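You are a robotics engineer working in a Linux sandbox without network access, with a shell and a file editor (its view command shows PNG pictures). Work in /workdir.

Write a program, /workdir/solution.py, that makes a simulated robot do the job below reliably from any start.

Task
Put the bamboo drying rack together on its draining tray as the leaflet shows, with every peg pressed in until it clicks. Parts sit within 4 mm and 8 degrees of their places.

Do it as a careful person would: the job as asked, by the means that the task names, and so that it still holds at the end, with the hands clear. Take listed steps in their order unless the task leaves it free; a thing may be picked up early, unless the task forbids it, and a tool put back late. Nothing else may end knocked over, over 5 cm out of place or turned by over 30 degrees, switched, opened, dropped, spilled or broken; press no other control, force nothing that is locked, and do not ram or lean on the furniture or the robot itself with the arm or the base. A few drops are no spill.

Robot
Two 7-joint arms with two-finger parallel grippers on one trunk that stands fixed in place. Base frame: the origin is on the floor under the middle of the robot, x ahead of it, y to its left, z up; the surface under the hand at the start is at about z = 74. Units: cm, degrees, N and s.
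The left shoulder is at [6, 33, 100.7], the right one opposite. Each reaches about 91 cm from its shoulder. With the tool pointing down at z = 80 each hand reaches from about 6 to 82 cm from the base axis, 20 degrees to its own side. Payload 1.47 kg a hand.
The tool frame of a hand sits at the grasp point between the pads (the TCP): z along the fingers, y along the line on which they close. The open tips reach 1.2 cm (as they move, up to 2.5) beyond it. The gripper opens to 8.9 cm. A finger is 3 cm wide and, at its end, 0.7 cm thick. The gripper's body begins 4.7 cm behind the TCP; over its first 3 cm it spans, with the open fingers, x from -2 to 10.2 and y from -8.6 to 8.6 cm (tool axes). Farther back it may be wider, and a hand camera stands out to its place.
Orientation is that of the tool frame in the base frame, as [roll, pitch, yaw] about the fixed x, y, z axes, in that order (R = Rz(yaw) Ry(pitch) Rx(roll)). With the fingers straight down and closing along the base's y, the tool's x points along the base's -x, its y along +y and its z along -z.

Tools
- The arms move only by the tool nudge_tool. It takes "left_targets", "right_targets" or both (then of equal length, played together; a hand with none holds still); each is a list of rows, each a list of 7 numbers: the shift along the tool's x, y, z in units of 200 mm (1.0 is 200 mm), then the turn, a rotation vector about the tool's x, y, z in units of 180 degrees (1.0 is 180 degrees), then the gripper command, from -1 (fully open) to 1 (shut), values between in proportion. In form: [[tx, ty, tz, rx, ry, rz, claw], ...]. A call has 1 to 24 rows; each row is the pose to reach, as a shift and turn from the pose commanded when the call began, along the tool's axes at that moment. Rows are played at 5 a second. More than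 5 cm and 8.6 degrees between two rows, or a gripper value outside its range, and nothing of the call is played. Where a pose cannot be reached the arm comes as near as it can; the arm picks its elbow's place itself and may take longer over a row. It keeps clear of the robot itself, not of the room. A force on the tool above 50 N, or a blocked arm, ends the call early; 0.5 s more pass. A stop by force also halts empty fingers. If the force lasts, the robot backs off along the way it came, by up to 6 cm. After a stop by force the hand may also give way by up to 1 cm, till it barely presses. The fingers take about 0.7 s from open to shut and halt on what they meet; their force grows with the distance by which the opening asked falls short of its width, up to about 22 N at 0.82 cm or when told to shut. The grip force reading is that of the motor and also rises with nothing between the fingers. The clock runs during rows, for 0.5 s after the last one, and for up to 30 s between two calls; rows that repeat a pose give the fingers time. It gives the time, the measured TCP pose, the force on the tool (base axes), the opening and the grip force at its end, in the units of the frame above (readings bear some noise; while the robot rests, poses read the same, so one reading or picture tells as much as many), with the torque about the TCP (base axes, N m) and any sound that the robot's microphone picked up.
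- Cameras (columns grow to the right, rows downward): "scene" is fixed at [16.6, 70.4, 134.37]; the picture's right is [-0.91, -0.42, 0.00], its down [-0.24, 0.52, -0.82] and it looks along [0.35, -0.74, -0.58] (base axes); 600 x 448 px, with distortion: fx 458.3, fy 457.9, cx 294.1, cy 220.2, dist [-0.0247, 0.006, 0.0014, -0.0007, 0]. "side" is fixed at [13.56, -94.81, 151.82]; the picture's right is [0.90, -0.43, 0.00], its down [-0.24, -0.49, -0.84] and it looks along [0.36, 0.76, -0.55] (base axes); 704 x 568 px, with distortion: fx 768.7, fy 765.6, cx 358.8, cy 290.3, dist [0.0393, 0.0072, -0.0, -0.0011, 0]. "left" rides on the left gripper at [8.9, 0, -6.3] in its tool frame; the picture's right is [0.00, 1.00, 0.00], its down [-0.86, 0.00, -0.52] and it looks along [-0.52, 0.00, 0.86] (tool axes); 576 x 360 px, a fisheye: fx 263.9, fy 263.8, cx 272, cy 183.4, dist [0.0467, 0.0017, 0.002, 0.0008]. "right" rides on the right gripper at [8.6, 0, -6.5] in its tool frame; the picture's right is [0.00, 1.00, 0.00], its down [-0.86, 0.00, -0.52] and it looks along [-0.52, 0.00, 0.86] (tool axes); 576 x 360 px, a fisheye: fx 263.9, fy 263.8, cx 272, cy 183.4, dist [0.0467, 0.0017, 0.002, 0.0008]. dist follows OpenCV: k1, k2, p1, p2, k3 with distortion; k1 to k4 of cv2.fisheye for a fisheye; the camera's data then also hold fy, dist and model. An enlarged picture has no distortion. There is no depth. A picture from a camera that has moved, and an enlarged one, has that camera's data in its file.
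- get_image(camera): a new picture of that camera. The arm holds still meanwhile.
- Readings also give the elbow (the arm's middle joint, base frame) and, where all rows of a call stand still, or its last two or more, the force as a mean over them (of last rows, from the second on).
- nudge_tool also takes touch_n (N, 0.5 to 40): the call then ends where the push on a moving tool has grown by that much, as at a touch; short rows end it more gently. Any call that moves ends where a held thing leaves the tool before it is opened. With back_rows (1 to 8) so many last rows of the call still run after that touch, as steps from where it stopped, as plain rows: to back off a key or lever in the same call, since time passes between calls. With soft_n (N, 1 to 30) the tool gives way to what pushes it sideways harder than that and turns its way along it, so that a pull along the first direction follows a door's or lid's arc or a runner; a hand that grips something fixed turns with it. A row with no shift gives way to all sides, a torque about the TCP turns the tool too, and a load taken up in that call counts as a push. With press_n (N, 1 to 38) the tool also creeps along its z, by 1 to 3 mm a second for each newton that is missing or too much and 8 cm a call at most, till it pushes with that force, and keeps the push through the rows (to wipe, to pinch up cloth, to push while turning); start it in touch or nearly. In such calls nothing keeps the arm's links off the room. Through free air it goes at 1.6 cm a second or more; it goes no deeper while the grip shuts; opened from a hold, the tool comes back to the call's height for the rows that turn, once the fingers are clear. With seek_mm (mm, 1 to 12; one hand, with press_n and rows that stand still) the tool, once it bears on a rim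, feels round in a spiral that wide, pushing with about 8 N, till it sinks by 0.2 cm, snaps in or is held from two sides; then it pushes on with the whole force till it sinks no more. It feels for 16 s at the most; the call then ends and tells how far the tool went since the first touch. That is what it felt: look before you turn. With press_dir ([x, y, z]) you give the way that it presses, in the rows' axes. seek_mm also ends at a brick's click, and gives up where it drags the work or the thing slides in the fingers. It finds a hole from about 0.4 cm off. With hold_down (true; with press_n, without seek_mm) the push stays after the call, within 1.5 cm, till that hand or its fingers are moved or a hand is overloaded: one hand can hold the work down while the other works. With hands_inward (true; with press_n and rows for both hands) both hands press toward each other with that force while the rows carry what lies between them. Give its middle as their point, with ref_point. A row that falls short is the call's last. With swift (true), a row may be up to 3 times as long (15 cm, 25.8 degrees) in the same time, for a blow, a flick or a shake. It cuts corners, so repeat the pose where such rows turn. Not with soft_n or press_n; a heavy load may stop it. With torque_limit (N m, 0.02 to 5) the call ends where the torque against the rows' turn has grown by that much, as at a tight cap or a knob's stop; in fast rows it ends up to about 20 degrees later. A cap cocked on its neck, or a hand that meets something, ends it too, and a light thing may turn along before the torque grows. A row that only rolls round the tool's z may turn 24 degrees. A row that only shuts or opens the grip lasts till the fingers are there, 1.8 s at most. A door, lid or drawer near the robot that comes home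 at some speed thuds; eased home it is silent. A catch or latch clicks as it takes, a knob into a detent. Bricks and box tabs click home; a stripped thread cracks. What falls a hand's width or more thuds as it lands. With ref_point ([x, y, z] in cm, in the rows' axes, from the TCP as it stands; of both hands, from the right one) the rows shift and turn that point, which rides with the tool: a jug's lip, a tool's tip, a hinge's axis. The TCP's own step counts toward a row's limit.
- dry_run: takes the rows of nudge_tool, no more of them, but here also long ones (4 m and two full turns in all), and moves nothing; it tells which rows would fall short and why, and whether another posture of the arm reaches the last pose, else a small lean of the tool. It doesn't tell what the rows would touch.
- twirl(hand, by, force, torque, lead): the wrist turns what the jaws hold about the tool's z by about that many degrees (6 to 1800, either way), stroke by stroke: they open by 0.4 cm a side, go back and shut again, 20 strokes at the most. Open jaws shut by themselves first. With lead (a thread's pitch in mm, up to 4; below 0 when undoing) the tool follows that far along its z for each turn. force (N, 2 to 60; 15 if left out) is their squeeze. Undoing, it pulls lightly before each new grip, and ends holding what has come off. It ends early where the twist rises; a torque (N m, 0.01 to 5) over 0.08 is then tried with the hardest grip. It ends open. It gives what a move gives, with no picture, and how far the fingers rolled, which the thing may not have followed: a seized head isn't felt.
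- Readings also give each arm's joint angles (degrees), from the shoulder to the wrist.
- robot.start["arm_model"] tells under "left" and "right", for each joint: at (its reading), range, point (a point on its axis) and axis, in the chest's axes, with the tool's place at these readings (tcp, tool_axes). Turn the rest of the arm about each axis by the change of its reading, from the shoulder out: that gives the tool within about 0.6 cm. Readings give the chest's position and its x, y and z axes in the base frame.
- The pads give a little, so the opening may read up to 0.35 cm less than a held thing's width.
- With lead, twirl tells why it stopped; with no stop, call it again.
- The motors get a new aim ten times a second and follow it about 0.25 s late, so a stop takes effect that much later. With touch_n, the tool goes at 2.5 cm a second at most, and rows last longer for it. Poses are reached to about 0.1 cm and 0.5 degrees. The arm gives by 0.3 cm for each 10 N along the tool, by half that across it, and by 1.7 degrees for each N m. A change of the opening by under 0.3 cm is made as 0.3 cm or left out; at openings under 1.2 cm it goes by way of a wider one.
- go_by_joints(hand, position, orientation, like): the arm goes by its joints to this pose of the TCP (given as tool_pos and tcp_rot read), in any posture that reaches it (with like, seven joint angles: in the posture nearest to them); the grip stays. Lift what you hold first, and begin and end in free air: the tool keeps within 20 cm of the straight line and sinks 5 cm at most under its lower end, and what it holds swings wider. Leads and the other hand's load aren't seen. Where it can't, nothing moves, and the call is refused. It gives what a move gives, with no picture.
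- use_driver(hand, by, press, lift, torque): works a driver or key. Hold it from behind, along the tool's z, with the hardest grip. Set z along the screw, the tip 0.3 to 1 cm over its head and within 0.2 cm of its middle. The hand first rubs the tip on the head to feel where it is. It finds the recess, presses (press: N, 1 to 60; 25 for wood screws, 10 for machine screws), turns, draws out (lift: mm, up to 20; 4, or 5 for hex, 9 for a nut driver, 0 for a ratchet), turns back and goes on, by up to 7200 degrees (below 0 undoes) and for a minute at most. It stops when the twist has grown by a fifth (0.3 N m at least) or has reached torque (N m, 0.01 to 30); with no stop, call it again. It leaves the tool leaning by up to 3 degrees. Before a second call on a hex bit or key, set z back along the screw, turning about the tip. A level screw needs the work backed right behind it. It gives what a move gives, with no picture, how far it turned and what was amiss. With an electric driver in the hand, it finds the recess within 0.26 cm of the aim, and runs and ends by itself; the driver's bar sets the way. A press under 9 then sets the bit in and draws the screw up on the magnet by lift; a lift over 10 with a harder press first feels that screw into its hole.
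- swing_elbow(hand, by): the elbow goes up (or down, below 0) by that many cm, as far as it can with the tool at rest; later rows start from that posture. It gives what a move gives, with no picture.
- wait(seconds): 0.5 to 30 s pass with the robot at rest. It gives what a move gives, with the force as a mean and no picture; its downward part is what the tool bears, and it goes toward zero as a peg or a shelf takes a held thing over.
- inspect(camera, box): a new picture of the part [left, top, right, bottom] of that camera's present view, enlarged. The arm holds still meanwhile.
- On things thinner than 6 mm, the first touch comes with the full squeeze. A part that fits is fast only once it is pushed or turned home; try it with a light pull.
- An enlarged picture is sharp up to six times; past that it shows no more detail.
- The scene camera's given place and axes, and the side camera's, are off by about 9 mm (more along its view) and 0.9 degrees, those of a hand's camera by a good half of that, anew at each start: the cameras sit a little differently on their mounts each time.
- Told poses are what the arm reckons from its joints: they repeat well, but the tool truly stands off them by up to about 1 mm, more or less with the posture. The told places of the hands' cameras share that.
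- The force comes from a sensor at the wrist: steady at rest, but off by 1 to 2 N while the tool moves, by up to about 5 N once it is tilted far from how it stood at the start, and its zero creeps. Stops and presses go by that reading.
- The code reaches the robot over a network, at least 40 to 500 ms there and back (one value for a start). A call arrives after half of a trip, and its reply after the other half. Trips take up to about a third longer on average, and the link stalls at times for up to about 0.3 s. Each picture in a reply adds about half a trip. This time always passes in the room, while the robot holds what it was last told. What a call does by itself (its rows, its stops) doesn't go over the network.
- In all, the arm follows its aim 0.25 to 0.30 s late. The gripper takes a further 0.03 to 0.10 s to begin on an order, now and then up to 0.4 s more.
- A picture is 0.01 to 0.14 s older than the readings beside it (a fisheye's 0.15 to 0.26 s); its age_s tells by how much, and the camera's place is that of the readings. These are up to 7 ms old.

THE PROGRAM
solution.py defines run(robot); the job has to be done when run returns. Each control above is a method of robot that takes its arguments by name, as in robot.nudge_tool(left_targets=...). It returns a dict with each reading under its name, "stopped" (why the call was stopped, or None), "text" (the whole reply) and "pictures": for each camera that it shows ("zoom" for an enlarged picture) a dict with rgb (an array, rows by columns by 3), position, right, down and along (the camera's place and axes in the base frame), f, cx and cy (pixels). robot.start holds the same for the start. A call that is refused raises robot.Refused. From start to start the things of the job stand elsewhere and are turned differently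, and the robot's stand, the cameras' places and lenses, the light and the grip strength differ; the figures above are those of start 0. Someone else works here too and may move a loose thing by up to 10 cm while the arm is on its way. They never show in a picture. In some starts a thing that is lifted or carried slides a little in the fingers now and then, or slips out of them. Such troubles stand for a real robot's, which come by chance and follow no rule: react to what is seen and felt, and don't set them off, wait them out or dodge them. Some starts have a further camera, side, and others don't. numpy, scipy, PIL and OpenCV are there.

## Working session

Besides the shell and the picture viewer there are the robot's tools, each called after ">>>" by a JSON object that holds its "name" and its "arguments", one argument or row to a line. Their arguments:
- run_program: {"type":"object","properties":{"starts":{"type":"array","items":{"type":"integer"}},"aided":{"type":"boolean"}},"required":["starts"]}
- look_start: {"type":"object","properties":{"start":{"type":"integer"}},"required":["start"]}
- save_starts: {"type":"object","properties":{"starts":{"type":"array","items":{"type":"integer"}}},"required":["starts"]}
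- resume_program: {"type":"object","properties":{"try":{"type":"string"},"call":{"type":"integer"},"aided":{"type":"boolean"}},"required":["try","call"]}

Start 0 reads:
time: 0.0
left_tool_pos: [42.59, 18.09, 107.15]
left_tcp_rot: [180.0, 0.0, 180.0]
left_ft_force: [0.0, 0.0, 0.0]
left_wrist_torque: [0.0, 0.0, 0.0]
left_width: 8.87
left_grip_force: 0.0
left_joint angles: [38.9, -16.9, -14.2, 116.5, -4.1, 80.0, -154.0]
left_elbow: [4.0, 36.3, 130.2]
right_tool_pos: [41.11, -21.3, 106.51]
right_tcp_rot: [-180.0, 0.1, -180.0]
right_ft_force: [0.0, 0.0, 0.0]
right_wrist_torque: [0.0, 0.0, 0.0]
right_width: 8.87
right_grip_force: 0.0
right_joint angles: [78.9, -33.9, -45.4, 120.7, -23.6, 85.0, -139.0]
right_elbow: [7.12, -46.81, 127.11]
chest position: [-0.0, 0.0, 100.71]
chest axes: [[1.0, 0.0004, 0.0], [-0.0004, 1.0, 0.0], [0.0, 0.0, 1.0]]
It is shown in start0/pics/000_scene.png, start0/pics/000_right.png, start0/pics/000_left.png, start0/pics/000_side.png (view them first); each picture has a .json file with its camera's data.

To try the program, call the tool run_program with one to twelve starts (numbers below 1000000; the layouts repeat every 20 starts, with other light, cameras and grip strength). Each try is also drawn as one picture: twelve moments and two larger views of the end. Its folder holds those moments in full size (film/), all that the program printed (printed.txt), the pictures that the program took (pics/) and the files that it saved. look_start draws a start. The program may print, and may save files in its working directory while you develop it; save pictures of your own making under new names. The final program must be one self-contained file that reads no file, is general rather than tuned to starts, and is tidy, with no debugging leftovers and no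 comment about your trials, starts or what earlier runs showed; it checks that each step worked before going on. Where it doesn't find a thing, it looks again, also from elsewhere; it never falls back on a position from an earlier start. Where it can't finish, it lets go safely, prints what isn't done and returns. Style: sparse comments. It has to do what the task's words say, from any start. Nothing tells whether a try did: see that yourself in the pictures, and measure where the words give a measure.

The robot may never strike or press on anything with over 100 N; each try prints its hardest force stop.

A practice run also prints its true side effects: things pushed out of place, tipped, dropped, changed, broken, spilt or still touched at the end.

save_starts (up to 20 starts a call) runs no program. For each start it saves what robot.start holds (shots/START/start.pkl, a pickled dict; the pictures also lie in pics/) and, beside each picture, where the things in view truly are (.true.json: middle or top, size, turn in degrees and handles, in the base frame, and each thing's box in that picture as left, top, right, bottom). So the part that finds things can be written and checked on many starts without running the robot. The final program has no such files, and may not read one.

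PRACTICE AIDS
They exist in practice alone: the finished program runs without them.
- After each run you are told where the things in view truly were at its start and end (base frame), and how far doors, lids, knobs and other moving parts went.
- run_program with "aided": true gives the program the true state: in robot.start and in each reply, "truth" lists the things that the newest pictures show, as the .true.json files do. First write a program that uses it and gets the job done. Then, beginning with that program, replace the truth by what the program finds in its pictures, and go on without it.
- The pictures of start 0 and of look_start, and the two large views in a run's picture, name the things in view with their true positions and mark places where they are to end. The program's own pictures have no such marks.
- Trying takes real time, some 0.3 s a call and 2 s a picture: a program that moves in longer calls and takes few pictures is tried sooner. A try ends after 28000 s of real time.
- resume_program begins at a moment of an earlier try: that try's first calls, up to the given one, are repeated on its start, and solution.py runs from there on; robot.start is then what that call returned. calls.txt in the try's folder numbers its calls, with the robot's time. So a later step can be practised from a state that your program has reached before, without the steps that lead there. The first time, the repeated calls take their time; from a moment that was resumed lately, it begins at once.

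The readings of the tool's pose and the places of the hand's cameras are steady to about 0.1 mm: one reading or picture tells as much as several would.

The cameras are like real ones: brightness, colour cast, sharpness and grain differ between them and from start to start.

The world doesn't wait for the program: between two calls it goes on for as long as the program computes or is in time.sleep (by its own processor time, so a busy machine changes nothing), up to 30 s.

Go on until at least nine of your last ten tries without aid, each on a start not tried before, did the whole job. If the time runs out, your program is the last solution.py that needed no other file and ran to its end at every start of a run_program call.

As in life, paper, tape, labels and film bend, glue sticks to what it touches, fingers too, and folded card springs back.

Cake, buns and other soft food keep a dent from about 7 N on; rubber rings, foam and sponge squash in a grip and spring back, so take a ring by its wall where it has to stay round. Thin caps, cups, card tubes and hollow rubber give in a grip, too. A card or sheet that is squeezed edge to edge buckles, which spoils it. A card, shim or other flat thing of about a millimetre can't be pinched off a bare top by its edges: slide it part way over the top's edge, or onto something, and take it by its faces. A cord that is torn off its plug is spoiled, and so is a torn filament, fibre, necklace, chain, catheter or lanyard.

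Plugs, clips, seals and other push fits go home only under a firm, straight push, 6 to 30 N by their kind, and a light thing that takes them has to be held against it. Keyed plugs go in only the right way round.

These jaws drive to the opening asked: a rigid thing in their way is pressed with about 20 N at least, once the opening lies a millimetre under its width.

```bash
cd /workdir; ls -laR . | head -50; for f in start0/pics/*.json; do echo $f; cat $f; echo; done; nproc; free -g; python3 -V; pip list 2>/dev/null | head -50
```

```text
.:
total 16
drwxr-xr-x  4 agent agent 4096 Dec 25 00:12 .
drwxr-xr-x 22 root  root  4096 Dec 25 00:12 ..
drwxr-xr-x  2 agent agent 4096 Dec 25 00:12 pics
drwxr-xr-x  3 agent agent 4096 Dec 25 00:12 start0

./pics:
total 8
drwxr-xr-x 2 agent agent 4096 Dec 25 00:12 .
drwxr-xr-x 4 agent agent 4096 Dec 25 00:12 ..

./start0:
total 12
drwxr-xr-x 3 agent agent 4096 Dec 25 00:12 .
drwxr-xr-x 4 agent agent 4096 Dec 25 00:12 ..
drwxr-xr-x 2 agent agent 4096 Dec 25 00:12 pics

./start0/pics:
total 1720
drwxr-xr-x 2 agent agent   4096 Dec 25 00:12 .
drwxr-xr-x 3 agent agent   4096 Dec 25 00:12 ..
-rw-r--r-- 1 agent agent    266 Jan  1  1970 000_left.json
-rw-r--r-- 1 agent agent 304654 Jan  1  1970 000_left.png
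-rw-r--r-- 1 agent agent    269 Jan  1  1970 000_right.json
-rw-r--r-- 1 agent agent 333026 Jan  1  1970 000_right.png
-rw-r--r-- 1 agent agent    270 Jan  1  1970 000_scene.json
-rw-r--r-- 1 agent agent 421667 Jan  1  1970 000_scene.png
-rw-r--r-- 1 agent agent    273 Jan  1  1970 000_side.json
-rw-r--r-- 1 agent agent 669286 Jan  1  1970 000_side.png
start0/pics/000_left.json
{"position": [33.65, 18.11, 113.55], "right": [0.0005, 1.0, -0.0008], "down": [0.8566, -0.0, 0.5159], "along": [0.5159, -0.0009, -0.8566], "f": 263.9, "cx": 272.0, "cy": 183.4, "fy": 263.8, "dist": [0.0467, 0.0017, 0.002, 0.0008], "model": "fisheye", "age_s": 0.166}
start0/pics/000_right.json
{"position": [32.45, -21.33, 113.03], "right": [0.001, 1.0, -0.0013], "down": [0.8558, -0.0002, 0.5173], "along": [0.5173, -0.0016, -0.8558], "f": 263.9, "cx": 272.0, "cy": 183.4, "fy": 263.8, "dist": [0.0467, 0.0017, 0.002, 0.0008], "model": "fisheye", "age_s": 0.156}
start0/pics/000_scene.json
{"position": [16.6, 70.4, 134.37], "right": [-0.9057, -0.4238, 0.0], "down": [-0.2444, 0.5223, -0.817], "along": [0.3462, -0.74, -0.5767], "f": 458.3, "cx": 294.1, "cy": 220.2, "fy": 457.9, "dist": [-0.0247, 0.006, 0.0014, -0.0007, 0], "model": "radial", "age_s": 0.115}
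start0/pics/000_side.json
{"position": [13.56, -94.81, 151.82], "right": [0.9025, -0.4308, 0.0], "down": [-0.2355, -0.4933, -0.8374], "along": [0.3607, 0.7557, -0.5466], "f": 768.7, "cx": 358.8, "cy": 290.3, "fy": 765.6, "dist": [0.0393, 0.0072, -0.0, -0.0011, 0], "model": "radial", "age_s": 0.099}
2
               total        used        free      shared  buff/cache   available
Mem:               3           0           3           0           0           3
Swap:              0           0           0
Python 3.13.15
```

View /workdir/start0/pics/000_scene.png

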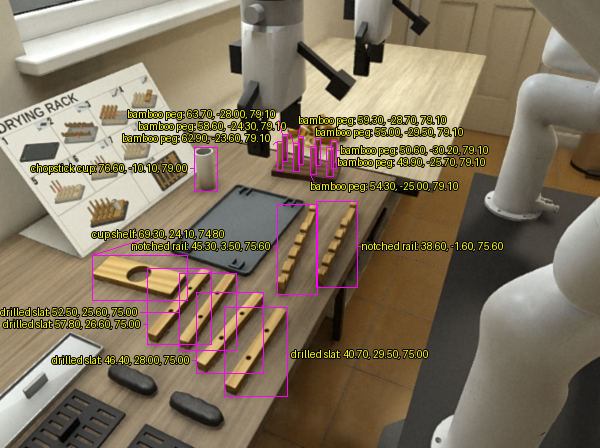

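View /workdir/start0/pics/000_side.png

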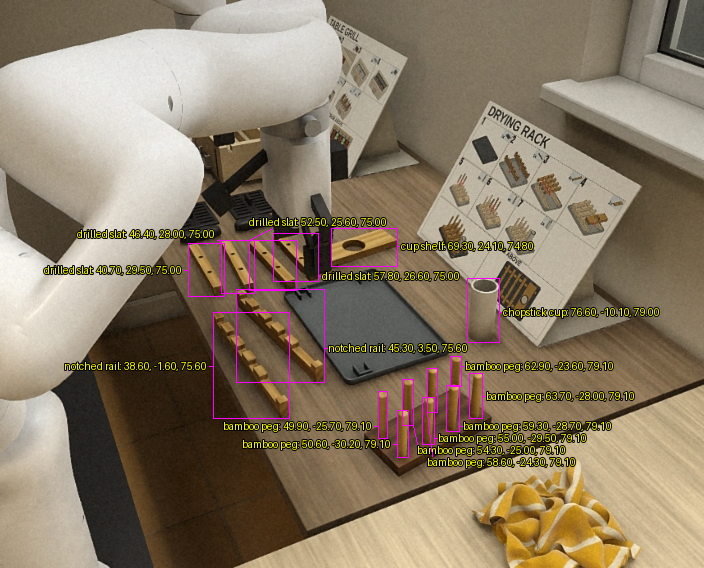

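View /workdir/start0/pics/000_left.png

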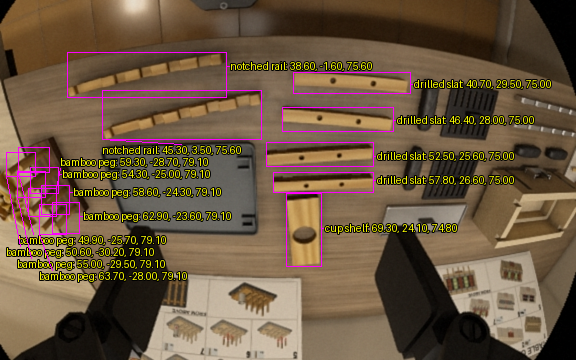

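View /workdir/start0/pics/000_right.png

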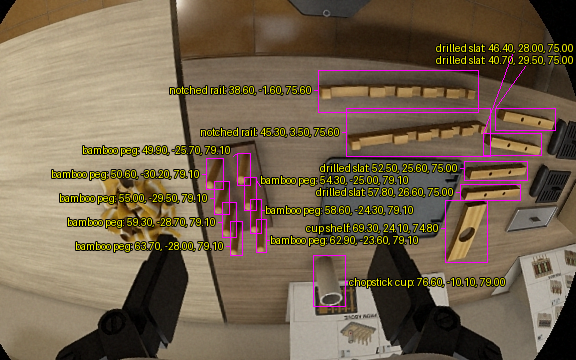

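>>> {"name": "save_starts", "arguments": {
  "starts": [0,1,2,3,4,5,6,7,8,9,10,11,12,13,14,15,16,17,18,19]
}}

```text
shots/0: start.pkl, pics/000_scene.true.json, pics/000_right.true.json, pics/000_left.true.json, pics/000_side.true.json
shots/1: start.pkl, pics/000_scene.true.json, pics/000_right.true.json, pics/000_left.true.json, pics/000_side.true.json
shots/2: start.pkl, pics/000_scene.true.json, pics/000_right.true.json, pics/000_left.true.json, pics/000_side.true.json
shots/3: start.pkl, pics/000_scene.true.json, pics/000_right.true.json, pics/000_left.true.json, pics/000_side.true.json
shots/4: start.pkl, pics/000_scene.true.json, pics/000_right.true.json, pics/000_left.true.json, pics/000_side.true.json
shots/5: start.pkl, pics/000_scene.true.json, pics/000_right.true.json, pics/000_left.true.json, pics/000_side.true.json
shots/6: start.pkl, pics/000_scene.true.json, pics/000_right.true.json, pics/000_left.true.json, pics/000_side.true.json
shots/7: start.pkl, pics/000_scene.true.json, pics/000_right.true.json, pics/000_left.true.json, pics/000_side.true.json
shots/8: start.pkl, pics/000_scene.true.json, pics/000_right.true.json, pics/000_left.true.json, pics/000_side.true.json
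shots/9: start.pkl, pics/000_scene.true.json, pics/000_right.true.json, pics/000_left.true.json, pics/000_side.true.json
shots/10: start.pkl, pics/000_scene.true.json, pics/000_right.true.json, pics/000_left.true.json, pics/000_side.true.json
shots/11: start.pkl, pics/000_scene.true.json, pics/000_right.true.json, pics/000_left.true.json, pics/000_side.true.json
shots/12: start.pkl, pics/000_scene.true.json, pics/000_right.true.json, pics/000_left.true.json, pics/000_side.true.json
shots/13: start.pkl, pics/000_scene.true.json, pics/000_right.true.json, pics/000_left.true.json, pics/000_side.true.json
shots/14: start.pkl, pics/000_scene.true.json, pics/000_right.true.json, pics/000_left.true.json, pics/000_side.true.json
shots/15: start.pkl, pics/000_scene.true.json, pics/000_right.true.json, pics/000_left.true.json, pics/000_side.true.json
shots/16: start.pkl, pics/000_scene.true.json, pics/000_right.true.json, pics/000_left.true.json, pics/000_side.true.json
shots/17: start.pkl, pics/000_scene.true.json, pics/000_right.true.json, pics/000_left.true.json, pics/000_side.true.json
shots/18: start.pkl, pics/000_scene.true.json, pics/000_right.true.json, pics/000_left.true.json, pics/000_side.true.json
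shots/19: start.pkl, pics/000_scene.true.json, pics/000_right.true.json, pics/000_left.true.json, pics/000_side.true.json
```

```bash
cd /workdir; ls -la shots/0 shots/0/pics; cat shots/0/pics/000_scene.true.json; echo; python3 -c "
import pickle
d=pickle.load(open('shots/0/start.pkl','rb'))
for k,v in d.items():
    if k=='pictures':
        for c,p in v.items():
            print(c,{a:(b.shape if a=='rgb' else b) for a,b in p.items()})
    else: print(k,repr(v))
"; python3 -c "import numpy, scipy, cv2, PIL; print(numpy.__version__, scipy.__version__, cv2.__version__, PIL.__version__)"; python3 -c "import matplotlib" ; python3 -c "import torch"; python3 -c "import sklearn"; which gcc g++ cc
```

```text
shots/0:
total 3192
drwxr-xr-x  3 agent agent    4096 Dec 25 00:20 .
drwxr-xr-x 22 agent agent    4096 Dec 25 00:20 ..
drwxr-xr-x  2 agent agent    4096 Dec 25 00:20 pics
-rw-r--r--  1 agent agent 3255600 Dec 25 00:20 start.pkl

shots/0/pics:
total 1716
drwxr-xr-x 2 agent agent   4096 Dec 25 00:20 .
drwxr-xr-x 3 agent agent   4096 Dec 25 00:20 ..
-rw-r--r-- 1 agent agent    266 Jan  1  1970 000_left.json
-rw-r--r-- 1 agent agent 294467 Jan  1  1970 000_left.png
-rw-r--r-- 1 agent agent   2575 Jan  1  1970 000_left.true.json
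-rw-r--r-- 1 agent agent    269 Jan  1  1970 000_right.json
-rw-r--r-- 1 agent agent 326824 Jan  1  1970 000_right.png
-rw-r--r-- 1 agent agent   2626 Jan  1  1970 000_right.true.json
-rw-r--r-- 1 agent agent    270 Jan  1  1970 000_scene.json
-rw-r--r-- 1 agent agent 408780 Jan  1  1970 000_scene.png
-rw-r--r-- 1 agent agent   2626 Jan  1  1970 000_scene.true.json
-rw-r--r-- 1 agent agent    273 Jan  1  1970 000_side.json
-rw-r--r-- 1 agent agent 681688 Jan  1  1970 000_side.png
-rw-r--r-- 1 agent agent   2627 Jan  1  1970 000_side.true.json
{"time_s": 0.0, "things": [{"name": "notched rail", "centre": [38.6, -1.6, 75.6], "size": [26.0, 1.4, 3.2], "yaw": -85.0, "tilt": 0, "foot_top_z": [74.0, 77.2], "box": [316, 201, 357, 287]}, {"name": "notched rail", "centre": [45.3, 3.5, 75.6], "size": [26.0, 1.4, 3.2], "yaw": -81.0, "tilt": 0, "foot_top_z": [74.0, 77.2], "box": [277, 204, 317, 294]}, {"name": "drilled slat", "centre": [40.7, 29.5, 75.0], "size": [1.8, 17.0, 2.0], "yaw": -1.0, "tilt": 0, "foot_top_z": [74.0, 76.0], "box": [224, 307, 287, 396]}, {"name": "drilled slat", "centre": [46.4, 28.0, 75.0], "size": [1.8, 17.0, 2.0], "yaw": -3.0, "tilt": 0, "foot_top_z": [74.0, 76.0], "box": [196, 292, 263, 373]}, {"name": "drilled slat", "centre": [52.5, 25.6, 75.0], "size": [1.8, 17.0, 2.0], "yaw": 4.0, "tilt": 0, "foot_top_z": [74.0, 76.0], "box": [179, 273, 236, 350]}, {"name": "drilled slat", "centre": [57.8, 26.6, 75.0], "size": [1.8, 17.0, 2.0], "yaw": 2.0, "tilt": 0, "foot_top_z": [74.0, 76.0], "box": [147, 268, 211, 344]}, {"name": "cup shelf", "centre": [69.3, 24.1, 74.8], "size": [5.6, 17.0, 1.6], "yaw": -84.0, "tilt": 0, "foot_top_z": [74.0, 75.6], "box": [92, 255, 187, 300]}, {"name": "chopstick cup", "centre": [76.6, -10.1, 79.0], "size": [4.4, 4.4, 10.0], "yaw":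 -35.0, "tilt": 0, "foot_top_z": [74.0, 84.0], "box": [194, 147, 217, 191]}, {"name": "bamboo peg", "centre": [49.9, -25.7, 79.1], "size": [1.3, 1.3, 8.5], "yaw": -81.0, "tilt": 0, "foot_top_z": [74.9, 83.4], "box": [326, 147, 333, 176]}, {"name": "bamboo peg", "centre": [50.6, -30.2, 79.1], "size": [1.3, 1.3, 8.5], "yaw": -81.0, "tilt": 0, "foot_top_z": [74.9, 83.4], "box": [331, 140, 336, 168]}, {"name": "bamboo peg", "centre": [54.3, -25.0, 79.1], "size": [1.3, 1.3, 8.5], "yaw": -81.0, "tilt": 0, "foot_top_z": [74.9, 83.4], "box": [310, 146, 316, 174]}, {"name": "bamboo peg", "centre": [55.0, -29.5, 79.1], "size": [1.3, 1.3, 8.5], "yaw": -81.0, "tilt": 0, "foot_top_z": [74.9, 83.4], "box": [315, 138, 320, 165]}, {"name": "bamboo peg", "centre": [58.6, -24.3, 79.1], "size": [1.3, 1.3, 8.5], "yaw": -81.0, "tilt": 0, "foot_top_z": [74.9, 83.4], "box": [293, 143, 299, 171]}, {"name": "bamboo peg", "centre": [59.3, -28.7, 79.1], "size": [1.3, 1.3, 8.5], "yaw": -81.0, "tilt": 0, "foot_top_z": [74.9, 83.4], "box": [298, 136, 303, 164]}, {"name": "bamboo peg", "centre": [62.9, -23.6, 79.1], "size": [1.3, 1.3, 8.5], "yaw": -81.0, "tilt": 0, "foot_top_z": [74.9, 83.4], "box": [277, 141, 282, 170]}, {"name": "bamboo peg", "centre": [63.7, -28.0, 79.1], "size": [1.3, 1.3, 8.5], "yaw": -81.0, "tilt": 0, "foot_top_z": [74.9, 83.4], "box": [282, 134, 287, 161]}]}
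stopped None
text 'time: 0.0\nleft_tool_pos: [42.59, 18.09, 107.15]\nleft_tcp_rot: [180.0, 0.0, 180.0]\nleft_ft_force: [0.0, 0.0, 0.0]\nleft_wrist_torque: [0.0, 0.0, 0.0]\nleft_width: 8.87\nleft_grip_force: 0.0\nleft_joint angles: [38.9, -16.9, -14.2, 116.5, -4.1, 80.0, -154.0]\nleft_elbow: [4.0, 36.3, 130.2]\nright_tool_pos: [41.11, -21.3, 106.51]\nright_tcp_rot: [-180.0, 0.1, -180.0]\nright_ft_force: [0.0, 0.0, 0.0]\nright_wrist_torque: [0.0, 0.0, 0.0]\nright_width: 8.87\nright_grip_force: 0.0\nright_joint angles: [78.9, -33.9, -45.4, 120.7, -23.6, 85.0, -139.0]\nright_elbow: [7.12, -46.81, 127.11]\nchest position: [-0.0, 0.0, 100.71]\nchest axes: [[1.0, 0.0004, 0.0], [-0.0004, 1.0, 0.0], [0.0, 0.0, 1.0]]'
time 0.0
left_tool_pos [42.59, 18.09, 107.15]
left_tcp_rot [180.0, 0.0, 180.0]
left_ft_force [0.0, 0.0, 0.0]
left_wrist_torque [0.0, 0.0, 0.0]
left_width 8.87
left_grip_force 0.0
left_joint angles [38.9, -16.9, -14.2, 116.5, -4.1, 80.0, -154.0]
left_elbow [4.0, 36.3, 130.2]
right_tool_pos [41.11, -21.3, 106.51]
right_tcp_rot [-180.0, 0.1, -180.0]
right_ft_force [0.0, 0.0, 0.0]
right_wrist_torque [0.0, 0.0, 0.0]
right_width 8.87
right_grip_force 0.0
right_joint angles [78.9, -33.9, -45.4, 120.7, -23.6, 85.0, -139.0]
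right_elbow [7.12, -46.81, 127.11]
chest position [-0.0, 0.0, 100.71]
chest axes [[1.0, 0.0004, 0.0], [-0.0004, 1.0, 0.0], [0.0, 0.0, 1.0]]
scene {'position': array([ 16.6 ,  70.4 , 134.37]), 'right': array([-0.9057, -0.4238,  0.    ]), 'down': array([-0.2444,  0.5223, -0.817 ]), 'along': array([ 0.3462, -0.74  , -0.5767]), 'f': 458.3, 'cx': 294.1, 'cy': 220.2, 'fy': 457.9, 'dist': array([-0.0247,  0.006 ,  0.0014, -0.0007,  0.    ]), 'model': 'radial', 'age_s': 0.115, 'rgb': (448, 600, 3)}
right {'position': array([ 32.45, -21.33, 113.03]), 'right': array([ 0.001 ,  1.    , -0.0013]), 'down': array([ 8.558e-01, -2.000e-04,  5.173e-01]), 'along': array([ 0.5173, -0.0016, -0.8558]), 'f': 263.9, 'cx': 272.0, 'cy': 183.4, 'fy': 263.8, 'dist': array([0.0467, 0.0017, 0.002 , 0.0008]), 'model': 'fisheye', 'age_s': 0.156, 'rgb': (360, 576, 3)}
left {'position': array([ 33.65,  18.11, 113.55]), 'right': array([ 5.e-04,  1.e+00, -8.e-04]), 'down': array([ 0.8566, -0.    ,  0.5159]), 'along': array([ 0.5159, -0.0009, -0.8566]), 'f': 263.9, 'cx': 272.0, 'cy': 183.4, 'fy': 263.8, 'dist': array([0.0467, 0.0017, 0.002 , 0.0008]), 'model': 'fisheye', 'age_s': 0.166, 'rgb': (360, 576, 3)}
side {'position': array([ 13.56, -94.81, 151.82]), 'right': array([ 0.9025, -0.4308,  0.    ]), 'down': array([-0.2355, -0.4933, -0.8374]), 'along': array([ 0.3607,  0.7557, -0.5466]), 'f': 768.7, 'cx': 358.8, 'cy': 290.3, 'fy': 765.6, 'dist': array([ 0.0393,  0.0072, -0.    , -0.0011,  0.    ]), 'model': 'radial', 'age_s': 0.099, 'rgb': (568, 704, 3)}
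arm_model {'left': {'at': [38.88, -16.85, -14.21, 116.45, -4.14, 79.95, -154.0], 'range': [[-175.0, 175.0], [-116.0, 118.0], [-175.0, 175.0], [-3.0, 181.0], [-175.0, 175.0], [-95.0, 178.0], [-175.0, 175.0]], 'point': [[6.0, 33.0, 0.0], [6.0, 33.0, 0.0], [-0.61, 38.33, 28.04], [3.99, 36.28, 29.52], [35.76, 21.42, 31.15], [35.76, 21.42, 31.15], [42.59, 18.09, 21.44]], 'axis': [[0.0, 0.0, -1.0], [0.6277, 0.7784, 0.0], [0.2257, -0.182, -0.957], [0.4256, 0.9021, -0.0712], [-0.8851, 0.4314, 0.1747], [0.4381, 0.8989, -0.0001], [0.0002, 0.0, 1.0]], 'slides': [False, False, False, False, False, False, False], 'tcp': [42.59, 18.09, 6.46], 'tool_axes': [[-1.0, -0.0003, 0.0002], [-0.0003, 1.0, 0.0], [-0.0002, 0.0, -1.0]]}, 'right': {'at': [78.91, -33.91, -45.37, 120.69, -23.56, 85.0, -138.97], 'range': [[-175.0, 175.0], [-116.0, 118.0], [-175.0, 175.0], [-3.0, 181.0], [-175.0, 175.0], [-95.0, 178.0], [-175.0, 175.0]], 'point': [[6.0, -33.0, 0.0], [6.0, -33.0, 0.0], [2.86, -49.04, 24.32], [7.11, -46.76, 26.37], [35.35, -26.29, 30.49], [35.35, -26.29, 30.49], [41.1, -21.31, 20.79]], 'axis': [[0.0, 0.0, 1.0], [-0.9813, 0.1924, 0.0], [-0.1073, -0.5475, 0.8299], [-0.5757, 0.7147, 0.3971], [0.7518, 0.6537, -0.0866], [-0.6562, 0.7545, -0.0013], [0.0013, -0.0006, -1.0]], 'slides': [False, False, False, False, False, False, False], 'tcp': [41.12, -21.32, 5.81], 'tool_axes': [[-1.0, 0.0003, -0.0013], [0.0003, 1.0, -0.0006], [0.0013, -0.0006, -1.0]]}}
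2.3.5 1.16.1 4.12.0 12.3.0Traceback (most recent call last):
  File "<string>", line 1, in <module>
    import matplotlib
ModuleNotFoundError: No module named 'matplotlib'
Traceback (most recent call last):
  File "<string>", line 1, in <module>
    import torch
ModuleNotFoundError: No module named 'torch'
Traceback (most recent call last):
  File "<string>", line 1, in <module>
    import sklearn
ModuleNotFoundError: No module named 'sklearn'
which: no gcc in (/usr/local/sbin:/usr/local/bin:/usr/sbin:/usr/bin:/sbin:/bin)
which: no g++ in (/usr/local/sbin:/usr/local/bin:/usr/sbin:/usr/bin:/sbin:/bin)
which: no cc in (/usr/local/sbin:/usr/local/bin:/usr/sbin:/usr/bin:/sbin:/bin)
```

```bash
cd /workdir; mkdir -p tmp; cat > tmp/sheet.py <<'E'
import pickle,sys,numpy as np,cv2
for cam in ['scene','left','right']:
  for k in range(2):
    ims=[]
    for s in range(k*10,k*10+10):
        d=pickle.load(open(f'shots/{s}/start.pkl','rb'))
        im=d['pictures'][cam]['rgb'][:,:,::-1].copy()
        cv2.putText(im,str(s),(10,30),0,1,(0,0,255),2)
        ims.append(cv2.resize(im,(576,360 if cam!='scene' else 430)))
    while len(ims)%3: ims.append(np.zeros_like(ims[0]))
    cv2.imwrite(f'tmp/{cam}{k}.png',np.vstack([np.hstack(ims[i:i+3]) for i in range(0,len(ims),3)]))
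E
python3 tmp/sheet.py
python3 - <<'E'
import pickle,json,glob
for s in range(20):
    d=pickle.load(open(f'/workdir/shots/{s}/start.pkl','rb'))
    print(s,list(d['pictures']),d['left_tool_pos'],d['right_tool_pos'],d['chest position'],d['pictures']['scene']['position'])
    th={}
    for f in glob.glob(f'/workdir/shots/{s}/pics/*.true.json'):
        for t in json.load(open(f))['things']:
            th[(t['name'],tuple(t['centre']))]=t
    for n in ['notched rail','drilled slat','cup shelf','chopstick cup','bamboo peg']:
        L=[t for k,t in th.items() if k[0]==n]
        print('   ',n,len(L),set(tuple(t['size']) for t in L),[(t['centre'],t['yaw']) for t in (L if n!='bamboo peg' else [L[0],L[-1]])])
    print('   ',set(k[0] for k in th))
E
```

```text
0 ['scene', 'right', 'left', 'side'] [42.59, 18.09, 107.15] [41.11, -21.3, 106.51] [-0.0, 0.0, 100.71] [ 16.6   70.4  134.37]
    notched rail 2 {(26.0, 1.4, 3.2)} [([38.6, -1.6, 75.6], -85.0), ([45.3, 3.5, 75.6], -81.0)]
    drilled slat 4 {(1.8, 17.0, 2.0)} [([40.7, 29.5, 75.0], -1.0), ([46.4, 28.0, 75.0], -3.0), ([52.5, 25.6, 75.0], 4.0), ([57.8, 26.6, 75.0], 2.0)]
    cup shelf 1 {(5.6, 17.0, 1.6)} [([69.3, 24.1, 74.8], -84.0)]
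    chopstick cup 1 {(4.4, 4.4, 10.0)} [([76.6, -10.1, 79.0], -35.0)]
    bamboo peg 8 {(1.3, 1.3, 8.5)} [([49.9, -25.7, 79.1], -81.0), ([63.7, -28.0, 79.1], -81.0)]
    {'bamboo peg', 'cup shelf', 'notched rail', 'drilled slat', 'chopstick cup'}
1 ['scene', 'right', 'left', 'side'] [42.56, 18.22, 106.36] [56.95, -32.33, 98.24] [-0.02, 0.01, 100.7] [ 14.15 -43.12 158.84]
    notched rail 2 {(26.0, 1.4, 3.2)} [([35.1, -1.4, 75.6], -90.0), ([41.0, -0.1, 75.6], -83.0)]
    drilled slat 4 {(1.8, 17.0, 2.0)} [([37.0, 26.7, 75.0], 1.0), ([41.6, 23.3, 75.0], 1.0), ([45.4, 31.1, 75.0], -3.0), ([52.3, 26.7, 75.0], -6.0)]
    cup shelf 1 {(5.6, 17.0, 1.6)} [([64.6, 27.4, 74.8], 42.0)]
    chopstick cup 1 {(4.4, 4.4, 10.0)} [([68.7, -4.5, 79.0], -94.0)]
    bamboo peg 8 {(1.3, 1.3, 8.5)} [([50.1, -17.0, 79.1], -120.0), ([59.2, -27.6, 79.1], -120.0)]
    {'bamboo peg', 'cup shelf', 'notched rail', 'drilled slat', 'chopstick cup'}
2 ['scene', 'right', 'left', 'side'] [42.52, 18.3, 104.06] [44.37, -12.95, 98.99] [-0.01, -0.01, 100.71] [ 18.09  79.8  133.03]
    notched rail 2 {(26.0, 1.4, 3.2)} [([39.2, 6.4, 75.6], -81.0), ([45.2, 4.0, 75.6], -90.0)]
    drilled slat 4 {(1.8, 17.0, 2.0)} [([39.7, 32.3, 75.0], 165.0), ([47.3, 35.1, 75.0], -6.0), ([52.7, 30.5, 75.0], 172.0), ([57.4, 32.1, 75.0], 0.0)]
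    cup shelf 1 {(5.6, 17.0, 1.6)} [([69.6, 32.3, 74.8], 127.0)]
    chopstick cup 1 {(4.4, 4.4, 10.0)} [([64.8, -19.1, 79.0], -107.0)]
    bamboo peg 8 {(1.3, 1.3, 8.5)} [([40.0, -18.2, 79.1], -76.0), ([53.9, -19.5, 79.1], -76.0)]
    {'bamboo peg', 'cup shelf', 'notched rail', 'drilled slat', 'chopstick cup'}
3 ['scene', 'right', 'left', 'side'] [44.49, 12.8, 100.55] [34.52, -61.08, 99.4] [0.01, -0.0, 100.69] [ 56.69 -90.95 145.99]
    notched rail 2 {(26.0, 1.4, 3.2)} [([39.0, 2.2, 75.6], -96.0), ([45.4, -1.6, 75.6], -82.0)]
    drilled slat 4 {(1.8, 17.0, 2.0)} [([39.2, 30.8, 75.0], 0.0), ([44.5, 28.3, 75.0], 13.0), ([50.2, 27.7, 75.0], 2.0), ([61.7, 28.6, 75.0], -16.0)]
    cup shelf 1 {(5.6, 17.0, 1.6)} [([70.9, 26.4, 74.8], -3.0)]
    chopstick cup 1 {(4.4, 4.4, 10.0)} [([71.3, -25.3, 79.0], 33.0)]
    bamboo peg 8 {(1.3, 1.3, 8.5)} [([47.3, -19.6, 79.1], -93.0), ([60.3, -24.8, 79.1], -93.0)]
    {'bamboo peg', 'cup shelf', 'notched rail', 'drilled slat', 'chopstick cup'}
4 ['scene', 'right', 'left', 'side'] [41.77, 19.96, 102.54] [45.65, -66.08, 107.95] [0.01, -0.0, 100.69] [ 44.69 -73.95 171.74]
    notched rail 2 {(26.0, 1.4, 3.2)} [([50.9, 6.2, 75.6], -84.0), ([56.3, 8.4, 75.6], -86.0)]
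    drilled slat 4 {(1.8, 17.0, 2.0)} [([50.3, 33.7, 75.0], 7.0), ([56.9, 35.3, 75.0], -10.0), ([62.9, 32.3, 75.0], -2.0), ([70.5, 31.3, 75.0], 6.0)]
    cup shelf 1 {(5.6, 17.0, 1.6)} [([78.7, 32.0, 74.8], 166.0)]
    chopstick cup 1 {(4.4, 4.4, 10.0)} [([81.3, -14.4, 79.0], -127.0)]
    bamboo peg 8 {(1.3, 1.3, 8.5)} [([57.2, -15.5, 79.1], -90.0), ([70.4, -20.0, 79.1], -90.0)]
    {'bamboo peg', 'cup shelf', 'notched rail', 'drilled slat', 'chopstick cup'}
5 ['scene', 'right', 'left', 'side'] [48.39, 24.09, 101.41] [37.93, -9.46, 106.49] [0.01, -0.01, 100.69] [ -6.47  91.85 226.9 ]
    notched rail 2 {(26.0, 1.4, 3.2)} [([39.2, 8.3, 75.6], -96.0), ([46.0, 7.1, 75.6], -95.0)]
    drilled slat 4 {(1.8, 17.0, 2.0)} [([38.9, 32.9, 75.0], -10.0), ([45.8, 35.5, 75.0], -1.0), ([50.9, 34.7, 75.0], 8.0), ([57.5, 34.2, 75.0], 11.0)]
    cup shelf 1 {(5.6, 17.0, 1.6)} [([65.0, 32.0, 74.8], -2.0)]
    chopstick cup 1 {(4.4, 4.4, 10.0)} [([75.6, -22.5, 79.0], 148.0)]
    bamboo peg 8 {(1.3, 1.3, 8.5)} [([40.9, -16.8, 79.1], -83.0), ([54.5, -19.8, 79.1], -83.0)]
    {'bamboo peg', 'cup shelf', 'notched rail', 'drilled slat', 'chopstick cup'}
6 ['scene', 'right', 'left', 'side'] [54.15, 19.82, 97.84] [43.2, -16.54, 103.78] [0.01, -0.0, 100.69] [ 42.71 -72.81 136.01]
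    notched rail 2 {(26.0, 1.4, 3.2)} [([36.0, 14.1, 75.6], 92.0), ([43.6, 2.1, 75.6], 74.0)]
    drilled slat 4 {(1.8, 17.0, 2.0)} [([40.7, 29.8, 75.0], -6.0), ([46.3, 27.2, 75.0], 6.0), ([52.3, 28.3, 75.0], 4.0), ([58.5, 29.1, 75.0], -1.0)]
    cup shelf 1 {(5.6, 17.0, 1.6)} [([68.5, 29.0, 74.8], 2.0)]
    chopstick cup 1 {(4.4, 4.4, 10.0)} [([58.9, -22.3, 79.0], -78.0)]
    bamboo peg 8 {(1.3, 1.3, 8.5)} [([38.5, -19.6, 79.1], -90.0), ([51.7, -24.2, 79.1], -90.0)]
    {'bamboo peg', 'cup shelf', 'notched rail', 'drilled slat', 'chopstick cup'}
7 ['scene', 'right', 'left', 'side'] [37.45, 11.45, 108.1] [40.29, -22.77, 107.51] [-0.01, 0.01, 100.7] [ 86.97  53.73 149.56]
    notched rail 2 {(26.0, 1.4, 3.2)} [([34.9, 0.6, 75.6], -86.0), ([40.0, -0.3, 75.6], -88.0)]
    drilled slat 4 {(1.8, 17.0, 2.0)} [([34.7, 25.2, 75.0], 4.0), ([49.0, 27.0, 75.0], 0.0), ([69.6, 8.9, 75.0], -164.0), ([54.6, 27.9, 75.0], 2.0)]
    cup shelf 1 {(5.6, 17.0, 1.6)} [([66.3, 31.0, 74.8], 101.0)]
    chopstick cup 1 {(4.4, 4.4, 10.0)} [([69.8, -11.1, 79.0], 174.0)]
    bamboo peg 8 {(1.3, 1.3, 8.5)} [([40.2, -20.3, 79.1], -85.0), ([53.7, -23.6, 79.1], -85.0)]
    {'bamboo peg', 'cup shelf', 'notched rail', 'drilled slat', 'chopstick cup'}
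8 ['scene', 'right', 'left', 'side'] [43.91, 14.53, 101.33] [48.27, -28.79, 98.23] [0.02, -0.01, 100.7] [ 27.16  73.89 182.87]
    notched rail 2 {(26.0, 1.4, 3.2)} [([50.7, -3.0, 75.6], 92.0), ([55.9, -3.3, 75.6], -84.0)]
    drilled slat 4 {(1.8, 17.0, 2.0)} [([49.4, 27.3, 75.0], 1.0), ([55.4, 26.3, 75.0], 17.0), ([64.9, 28.4, 75.0], -15.0), ([71.5, 26.0, 75.0], 177.0)]
    cup shelf 1 {(5.6, 17.0, 1.6)} [([81.4, 26.5, 74.8], -166.0)]
    chopstick cup 1 {(4.4, 4.4, 10.0)} [([83.1, -21.2, 79.0], 27.0)]
    bamboo peg 8 {(1.3, 1.3, 8.5)} [([61.9, -23.6, 79.1], -69.0), ([75.8, -23.0, 79.1], -69.0)]
    {'bamboo peg', 'cup shelf', 'notched rail', 'drilled slat', 'chopstick cup'}
9 ['scene', 'right', 'left', 'side'] [44.62, 12.27, 104.54] [47.65, -28.84, 101.97] [0.01, 0.0, 100.7] [ 85.03  35.12 161.37]
    notched rail 2 {(26.0, 1.4, 3.2)} [([44.2, -6.2, 75.6], -93.0), ([51.5, -3.5, 75.6], -88.0)]
    drilled slat 4 {(1.8, 17.0, 2.0)} [([44.3, 19.5, 75.0], 12.0), ([51.2, 24.7, 75.0], 12.0), ([56.9, 21.5, 75.0], -1.0), ([63.3, 22.1, 75.0], 3.0)]
    cup shelf 1 {(5.6, 17.0, 1.6)} [([71.9, 23.4, 74.8], 4.0)]
    chopstick cup 1 {(4.4, 4.4, 10.0)} [([62.9, -35.0, 79.0], 116.0)]
    bamboo peg 8 {(1.3, 1.3, 8.5)} [([46.5, -23.0, 79.1], -90.0), ([59.7, -27.5, 79.1], -90.0)]
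    {'bamboo peg', 'cup shelf', 'notched rail', 'drilled slat', 'chopstick cup'}
10 ['scene', 'right', 'left', 'side'] [43.31, 16.23, 102.58] [41.84, -19.94, 105.09] [-0.01, -0.01, 100.7] [ 51.91  70.21 149.38]
    notched rail 2 {(26.0, 1.4, 3.2)} [([44.8, -3.9, 75.6], -87.0), ([52.0, 0.1, 75.6], -94.0)]
    drilled slat 4 {(1.8, 17.0, 2.0)} [([43.6, 28.0, 75.0], 4.0), ([52.2, 31.0, 75.0], 159.0), ([61.0, 26.0, 75.0], -164.0), ([78.6, 28.9, 75.0], -175.0)]
    cup shelf 1 {(5.6, 17.0, 1.6)} [([69.5, 29.4, 74.8], 6.0)]
    chopstick cup 1 {(4.4, 4.4, 10.0)} [([44.8, -28.5, 79.0], 51.0)]
    bamboo peg 8 {(1.3, 1.3, 8.5)} [([53.0, -22.0, 79.1], -92.0), ([66.1, -27.0, 79.1], -92.0)]
    {'bamboo peg', 'cup shelf', 'notched rail', 'drilled slat', 'chopstick cup'}
11 ['scene', 'right', 'left', 'side'] [45.93, 19.21, 105.13] [44.27, -13.54, 99.86] [0.0, -0.0, 100.71] [ 24.43  79.39 143.47]
    notched rail 2 {(26.0, 1.4, 3.2)} [([48.9, 3.8, 75.6], -91.0), ([57.2, 2.7, 75.6], -91.0)]
    drilled slat 4 {(1.8, 17.0, 2.0)} [([50.4, 33.8, 75.0], -178.0), ([55.5, 29.3, 75.0], -9.0), ([61.6, 35.9, 75.0], -6.0), ([71.3, 32.3, 75.0], -9.0)]
    cup shelf 1 {(5.6, 17.0, 1.6)} [([79.9, 32.8, 74.8], -178.0)]
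    chopstick cup 1 {(4.4, 4.4, 10.0)} [([75.9, -16.2, 79.0], 115.0)]
    bamboo peg 8 {(1.3, 1.3, 8.5)} [([48.9, -16.8, 79.1], -81.0), ([62.7, -19.2, 79.1], -81.0)]
    {'bamboo peg', 'cup shelf', 'notched rail', 'drilled slat', 'chopstick cup'}
12 ['scene', 'right', 'left', 'side'] [43.77, 14.98, 106.81] [47.83, -19.13, 97.69] [0.01, -0.0, 100.68] [ 48.43  72.56 148.51]
    notched rail 2 {(26.0, 1.4, 3.2)} [([45.1, 6.3, 75.6], -90.0), ([48.3, 7.4, 75.6], 89.0)]
    drilled slat 4 {(1.8, 17.0, 2.0)} [([41.5, 24.3, 75.0], -179.0), ([48.7, 31.6, 75.0], 5.0), ([56.7, 35.1, 75.0], -177.0), ([63.5, 35.4, 75.0], -10.0)]
    cup shelf 1 {(5.6, 17.0, 1.6)} [([80.2, 29.3, 74.8], -172.0)]
    chopstick cup 1 {(4.4, 4.4, 10.0)} [([68.2, -15.5, 79.0], 2.0)]
    bamboo peg 8 {(1.3, 1.3, 8.5)} [([47.9, -15.2, 79.1], -118.0), ([57.5, -25.3, 79.1], -118.0)]
    {'bamboo peg', 'cup shelf', 'notched rail', 'drilled slat', 'chopstick cup'}
13 ['scene', 'right', 'left', 'side'] [44.79, 11.92, 99.54] [52.27, -31.54, 103.41] [-0.0, 0.02, 100.71] [ 62.54  56.77 161.29]
    notched rail 2 {(26.0, 1.4, 3.2)} [([44.8, -3.8, 75.6], -93.0), ([52.9, -2.6, 75.6], -90.0)]
    drilled slat 4 {(1.8, 17.0, 2.0)} [([44.0, 20.7, 75.0], -6.0), ([49.1, 20.6, 75.0], 0.0), ([78.3, 13.7, 75.0], -3.0), ([59.6, 27.7, 75.0], -142.0)]
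    cup shelf 1 {(5.6, 17.0, 1.6)} [([70.9, 29.2, 74.8], 0.0)]
    chopstick cup 1 {(4.4, 4.4, 10.0)} [([73.4, -19.0, 79.0], 25.0)]
    bamboo peg 8 {(1.3, 1.3, 8.5)} [([46.8, -21.3, 79.1], -95.0), ([59.6, -27.0, 79.1], -95.0)]
    {'bamboo peg', 'cup shelf', 'notched rail', 'drilled slat', 'chopstick cup'}
14 ['scene', 'right', 'left', 'side'] [43.83, 14.87, 105.91] [44.34, -13.25, 100.91] [-0.02, 0.0, 100.7] [ 13.69  79.45 134.89]
    notched rail 2 {(26.0, 1.4, 3.2)} [([35.6, 1.5, 75.6], -88.0), ([40.6, 5.8, 75.6], -85.0)]
    drilled slat 4 {(1.8, 17.0, 2.0)} [([34.8, 27.8, 75.0], 1.0), ([40.6, 33.9, 75.0], 170.0), ([46.4, 33.7, 75.0], -5.0), ([70.9, 18.1, 75.0], 8.0)]
    cup shelf 1 {(5.6, 17.0, 1.6)} [([56.9, 32.4, 74.8], -4.0)]
    chopstick cup 1 {(4.4, 4.4, 10.0)} [([71.9, -20.7, 79.0], -93.0)]
    bamboo peg 8 {(1.3, 1.3, 8.5)} [([45.5, -19.8, 79.1], -88.0), ([58.8, -23.7, 79.1], -88.0)]
    {'bamboo peg', 'cup shelf', 'notched rail', 'drilled slat', 'chopstick cup'}
15 ['scene', 'right', 'left', 'side'] [42.28, 18.81, 106.04] [57.88, -22.92, 98.66] [0.01, 0.0, 100.7] [  8.6   74.23 142.1 ]
    notched rail 2 {(26.0, 1.4, 3.2)} [([50.8, -25.2, 75.6], -10.0), ([39.0, 5.2, 75.6], -94.0)]
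    drilled slat 4 {(1.8, 17.0, 2.0)} [([34.2, 33.0, 75.0], 1.0), ([37.9, 30.1, 75.0], 1.0), ([46.5, 36.2, 75.0], -174.0), ([51.0, 31.8, 75.0], 1.0)]
    cup shelf 1 {(5.6, 17.0, 1.6)} [([58.2, 32.6, 74.8], -180.0)]
    chopstick cup 1 {(4.4, 4.4, 10.0)} [([59.2, -14.3, 79.0], 48.0)]
    bamboo peg 8 {(1.3, 1.3, 8.5)} [([34.3, -12.7, 79.1], -96.0), ([46.9, -18.7, 79.1], -96.0)]
    {'bamboo peg', 'cup shelf', 'notched rail', 'drilled slat', 'chopstick cup'}
16 ['scene', 'right', 'left', 'side'] [54.21, 32.62, 97.6] [43.06, -16.92, 104.91] [-0.01, 0.0, 100.69] [ -6.42  52.07 155.97]
    notched rail 2 {(26.0, 1.4, 3.2)} [([34.1, 3.9, 75.6], 90.0), ([41.1, 7.4, 75.6], -83.0)]
    drilled slat 4 {(1.8, 17.0, 2.0)} [([34.5, 33.7, 75.0], -166.0), ([41.7, 31.4, 75.0], -2.0), ([47.1, 32.7, 75.0], 9.0), ([55.3, 32.0, 75.0], -1.0)]
    cup shelf 1 {(5.6, 17.0, 1.6)} [([67.0, 36.0, 74.8], 99.0)]
    chopstick cup 1 {(4.4, 4.4, 10.0)} [([62.1, -15.1, 79.0], 93.0)]
    bamboo peg 8 {(1.3, 1.3, 8.5)} [([35.8, -14.4, 79.1], -108.0), ([47.0, -22.8, 79.1], -108.0)]
    {'bamboo peg', 'cup shelf', 'notched rail', 'drilled slat', 'chopstick cup'}
17 ['scene', 'right', 'left', 'side'] [38.94, 4.17, 104.73] [45.59, -36.33, 99.42] [-0.0, -0.02, 100.7] [ 79.91 -58.74 153.37]
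    notched rail 2 {(26.0, 1.4, 3.2)} [([39.0, -7.9, 75.6], -81.0), ([31.7, -2.2, 75.6], 93.0)]
    drilled slat 4 {(1.8, 17.0, 2.0)} [([36.4, 20.5, 75.0], 1.0), ([40.8, 16.8, 75.0], 5.0), ([45.3, 21.3, 75.0], 2.0), ([50.4, 19.3, 75.0], 1.0)]
    cup shelf 1 {(5.6, 17.0, 1.6)} [([62.7, 21.5, 74.8], -88.0)]
    chopstick cup 1 {(4.4, 4.4, 10.0)} [([38.7, -39.5, 79.0], -57.0)]
    bamboo peg 8 {(1.3, 1.3, 8.5)} [([36.5, -28.0, 79.1], -90.0), ([49.7, -32.5, 79.1], -90.0)]
    {'bamboo peg', 'cup shelf', 'notched rail', 'drilled slat', 'chopstick cup'}
18 ['scene', 'right', 'left', 'side'] [38.43, 7.59, 106.33] [43.8, -30.46, 105.71] [0.01, 0.0, 100.71] [ 24.33 -98.85 222.83]
    notched rail 2 {(26.0, 1.4, 3.2)} [([49.4, -13.3, 75.6], -92.0), ([55.1, -9.9, 75.6], -82.0)]
    drilled slat 4 {(1.8, 17.0, 2.0)} [([48.1, 21.4, 75.0], -4.0), ([54.0, 19.7, 75.0], 2.0), ([61.2, 17.7, 75.0], -8.0), ([68.2, 17.8, 75.0], 169.0)]
    cup shelf 1 {(5.6, 17.0, 1.6)} [([77.7, 17.2, 74.8], 12.0)]
    chopstick cup 1 {(4.4, 4.4, 10.0)} [([76.9, -32.3, 79.0], 138.0)]
    bamboo peg 8 {(1.3, 1.3, 8.5)} [([51.9, -30.2, 79.1], -90.0), ([65.0, -34.8, 79.1], -90.0)]
    {'bamboo peg', 'cup shelf', 'notched rail', 'drilled slat', 'chopstick cup'}
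19 ['scene', 'right', 'left', 'side'] [51.32, 19.24, 97.61] [44.88, -29.43, 101.02] [-0.01, -0.01, 100.71] [ 86.7  -64.94 144.48]
    notched rail 2 {(26.0, 1.4, 3.2)} [([35.0, -2.6, 75.6], 81.0), ([42.3, -4.9, 75.6], -89.0)]
    drilled slat 4 {(1.8, 17.0, 2.0)} [([35.8, 21.7, 75.0], -166.0), ([42.3, 21.1, 75.0], -2.0), ([47.8, 21.6, 75.0], -1.0), ([56.9, 22.0, 75.0], 168.0)]
    cup shelf 1 {(5.6, 17.0, 1.6)} [([70.8, 27.6, 74.8], -99.0)]
    chopstick cup 1 {(4.4, 4.4, 10.0)} [([36.6, -36.0, 79.0], 145.0)]
    bamboo peg 8 {(1.3, 1.3, 8.5)} [([38.0, -25.0, 79.1], -84.0), ([51.6, -28.1, 79.1], -84.0)]
    {'bamboo peg', 'cup shelf', 'notched rail', 'drilled slat', 'chopstick cup'}
```

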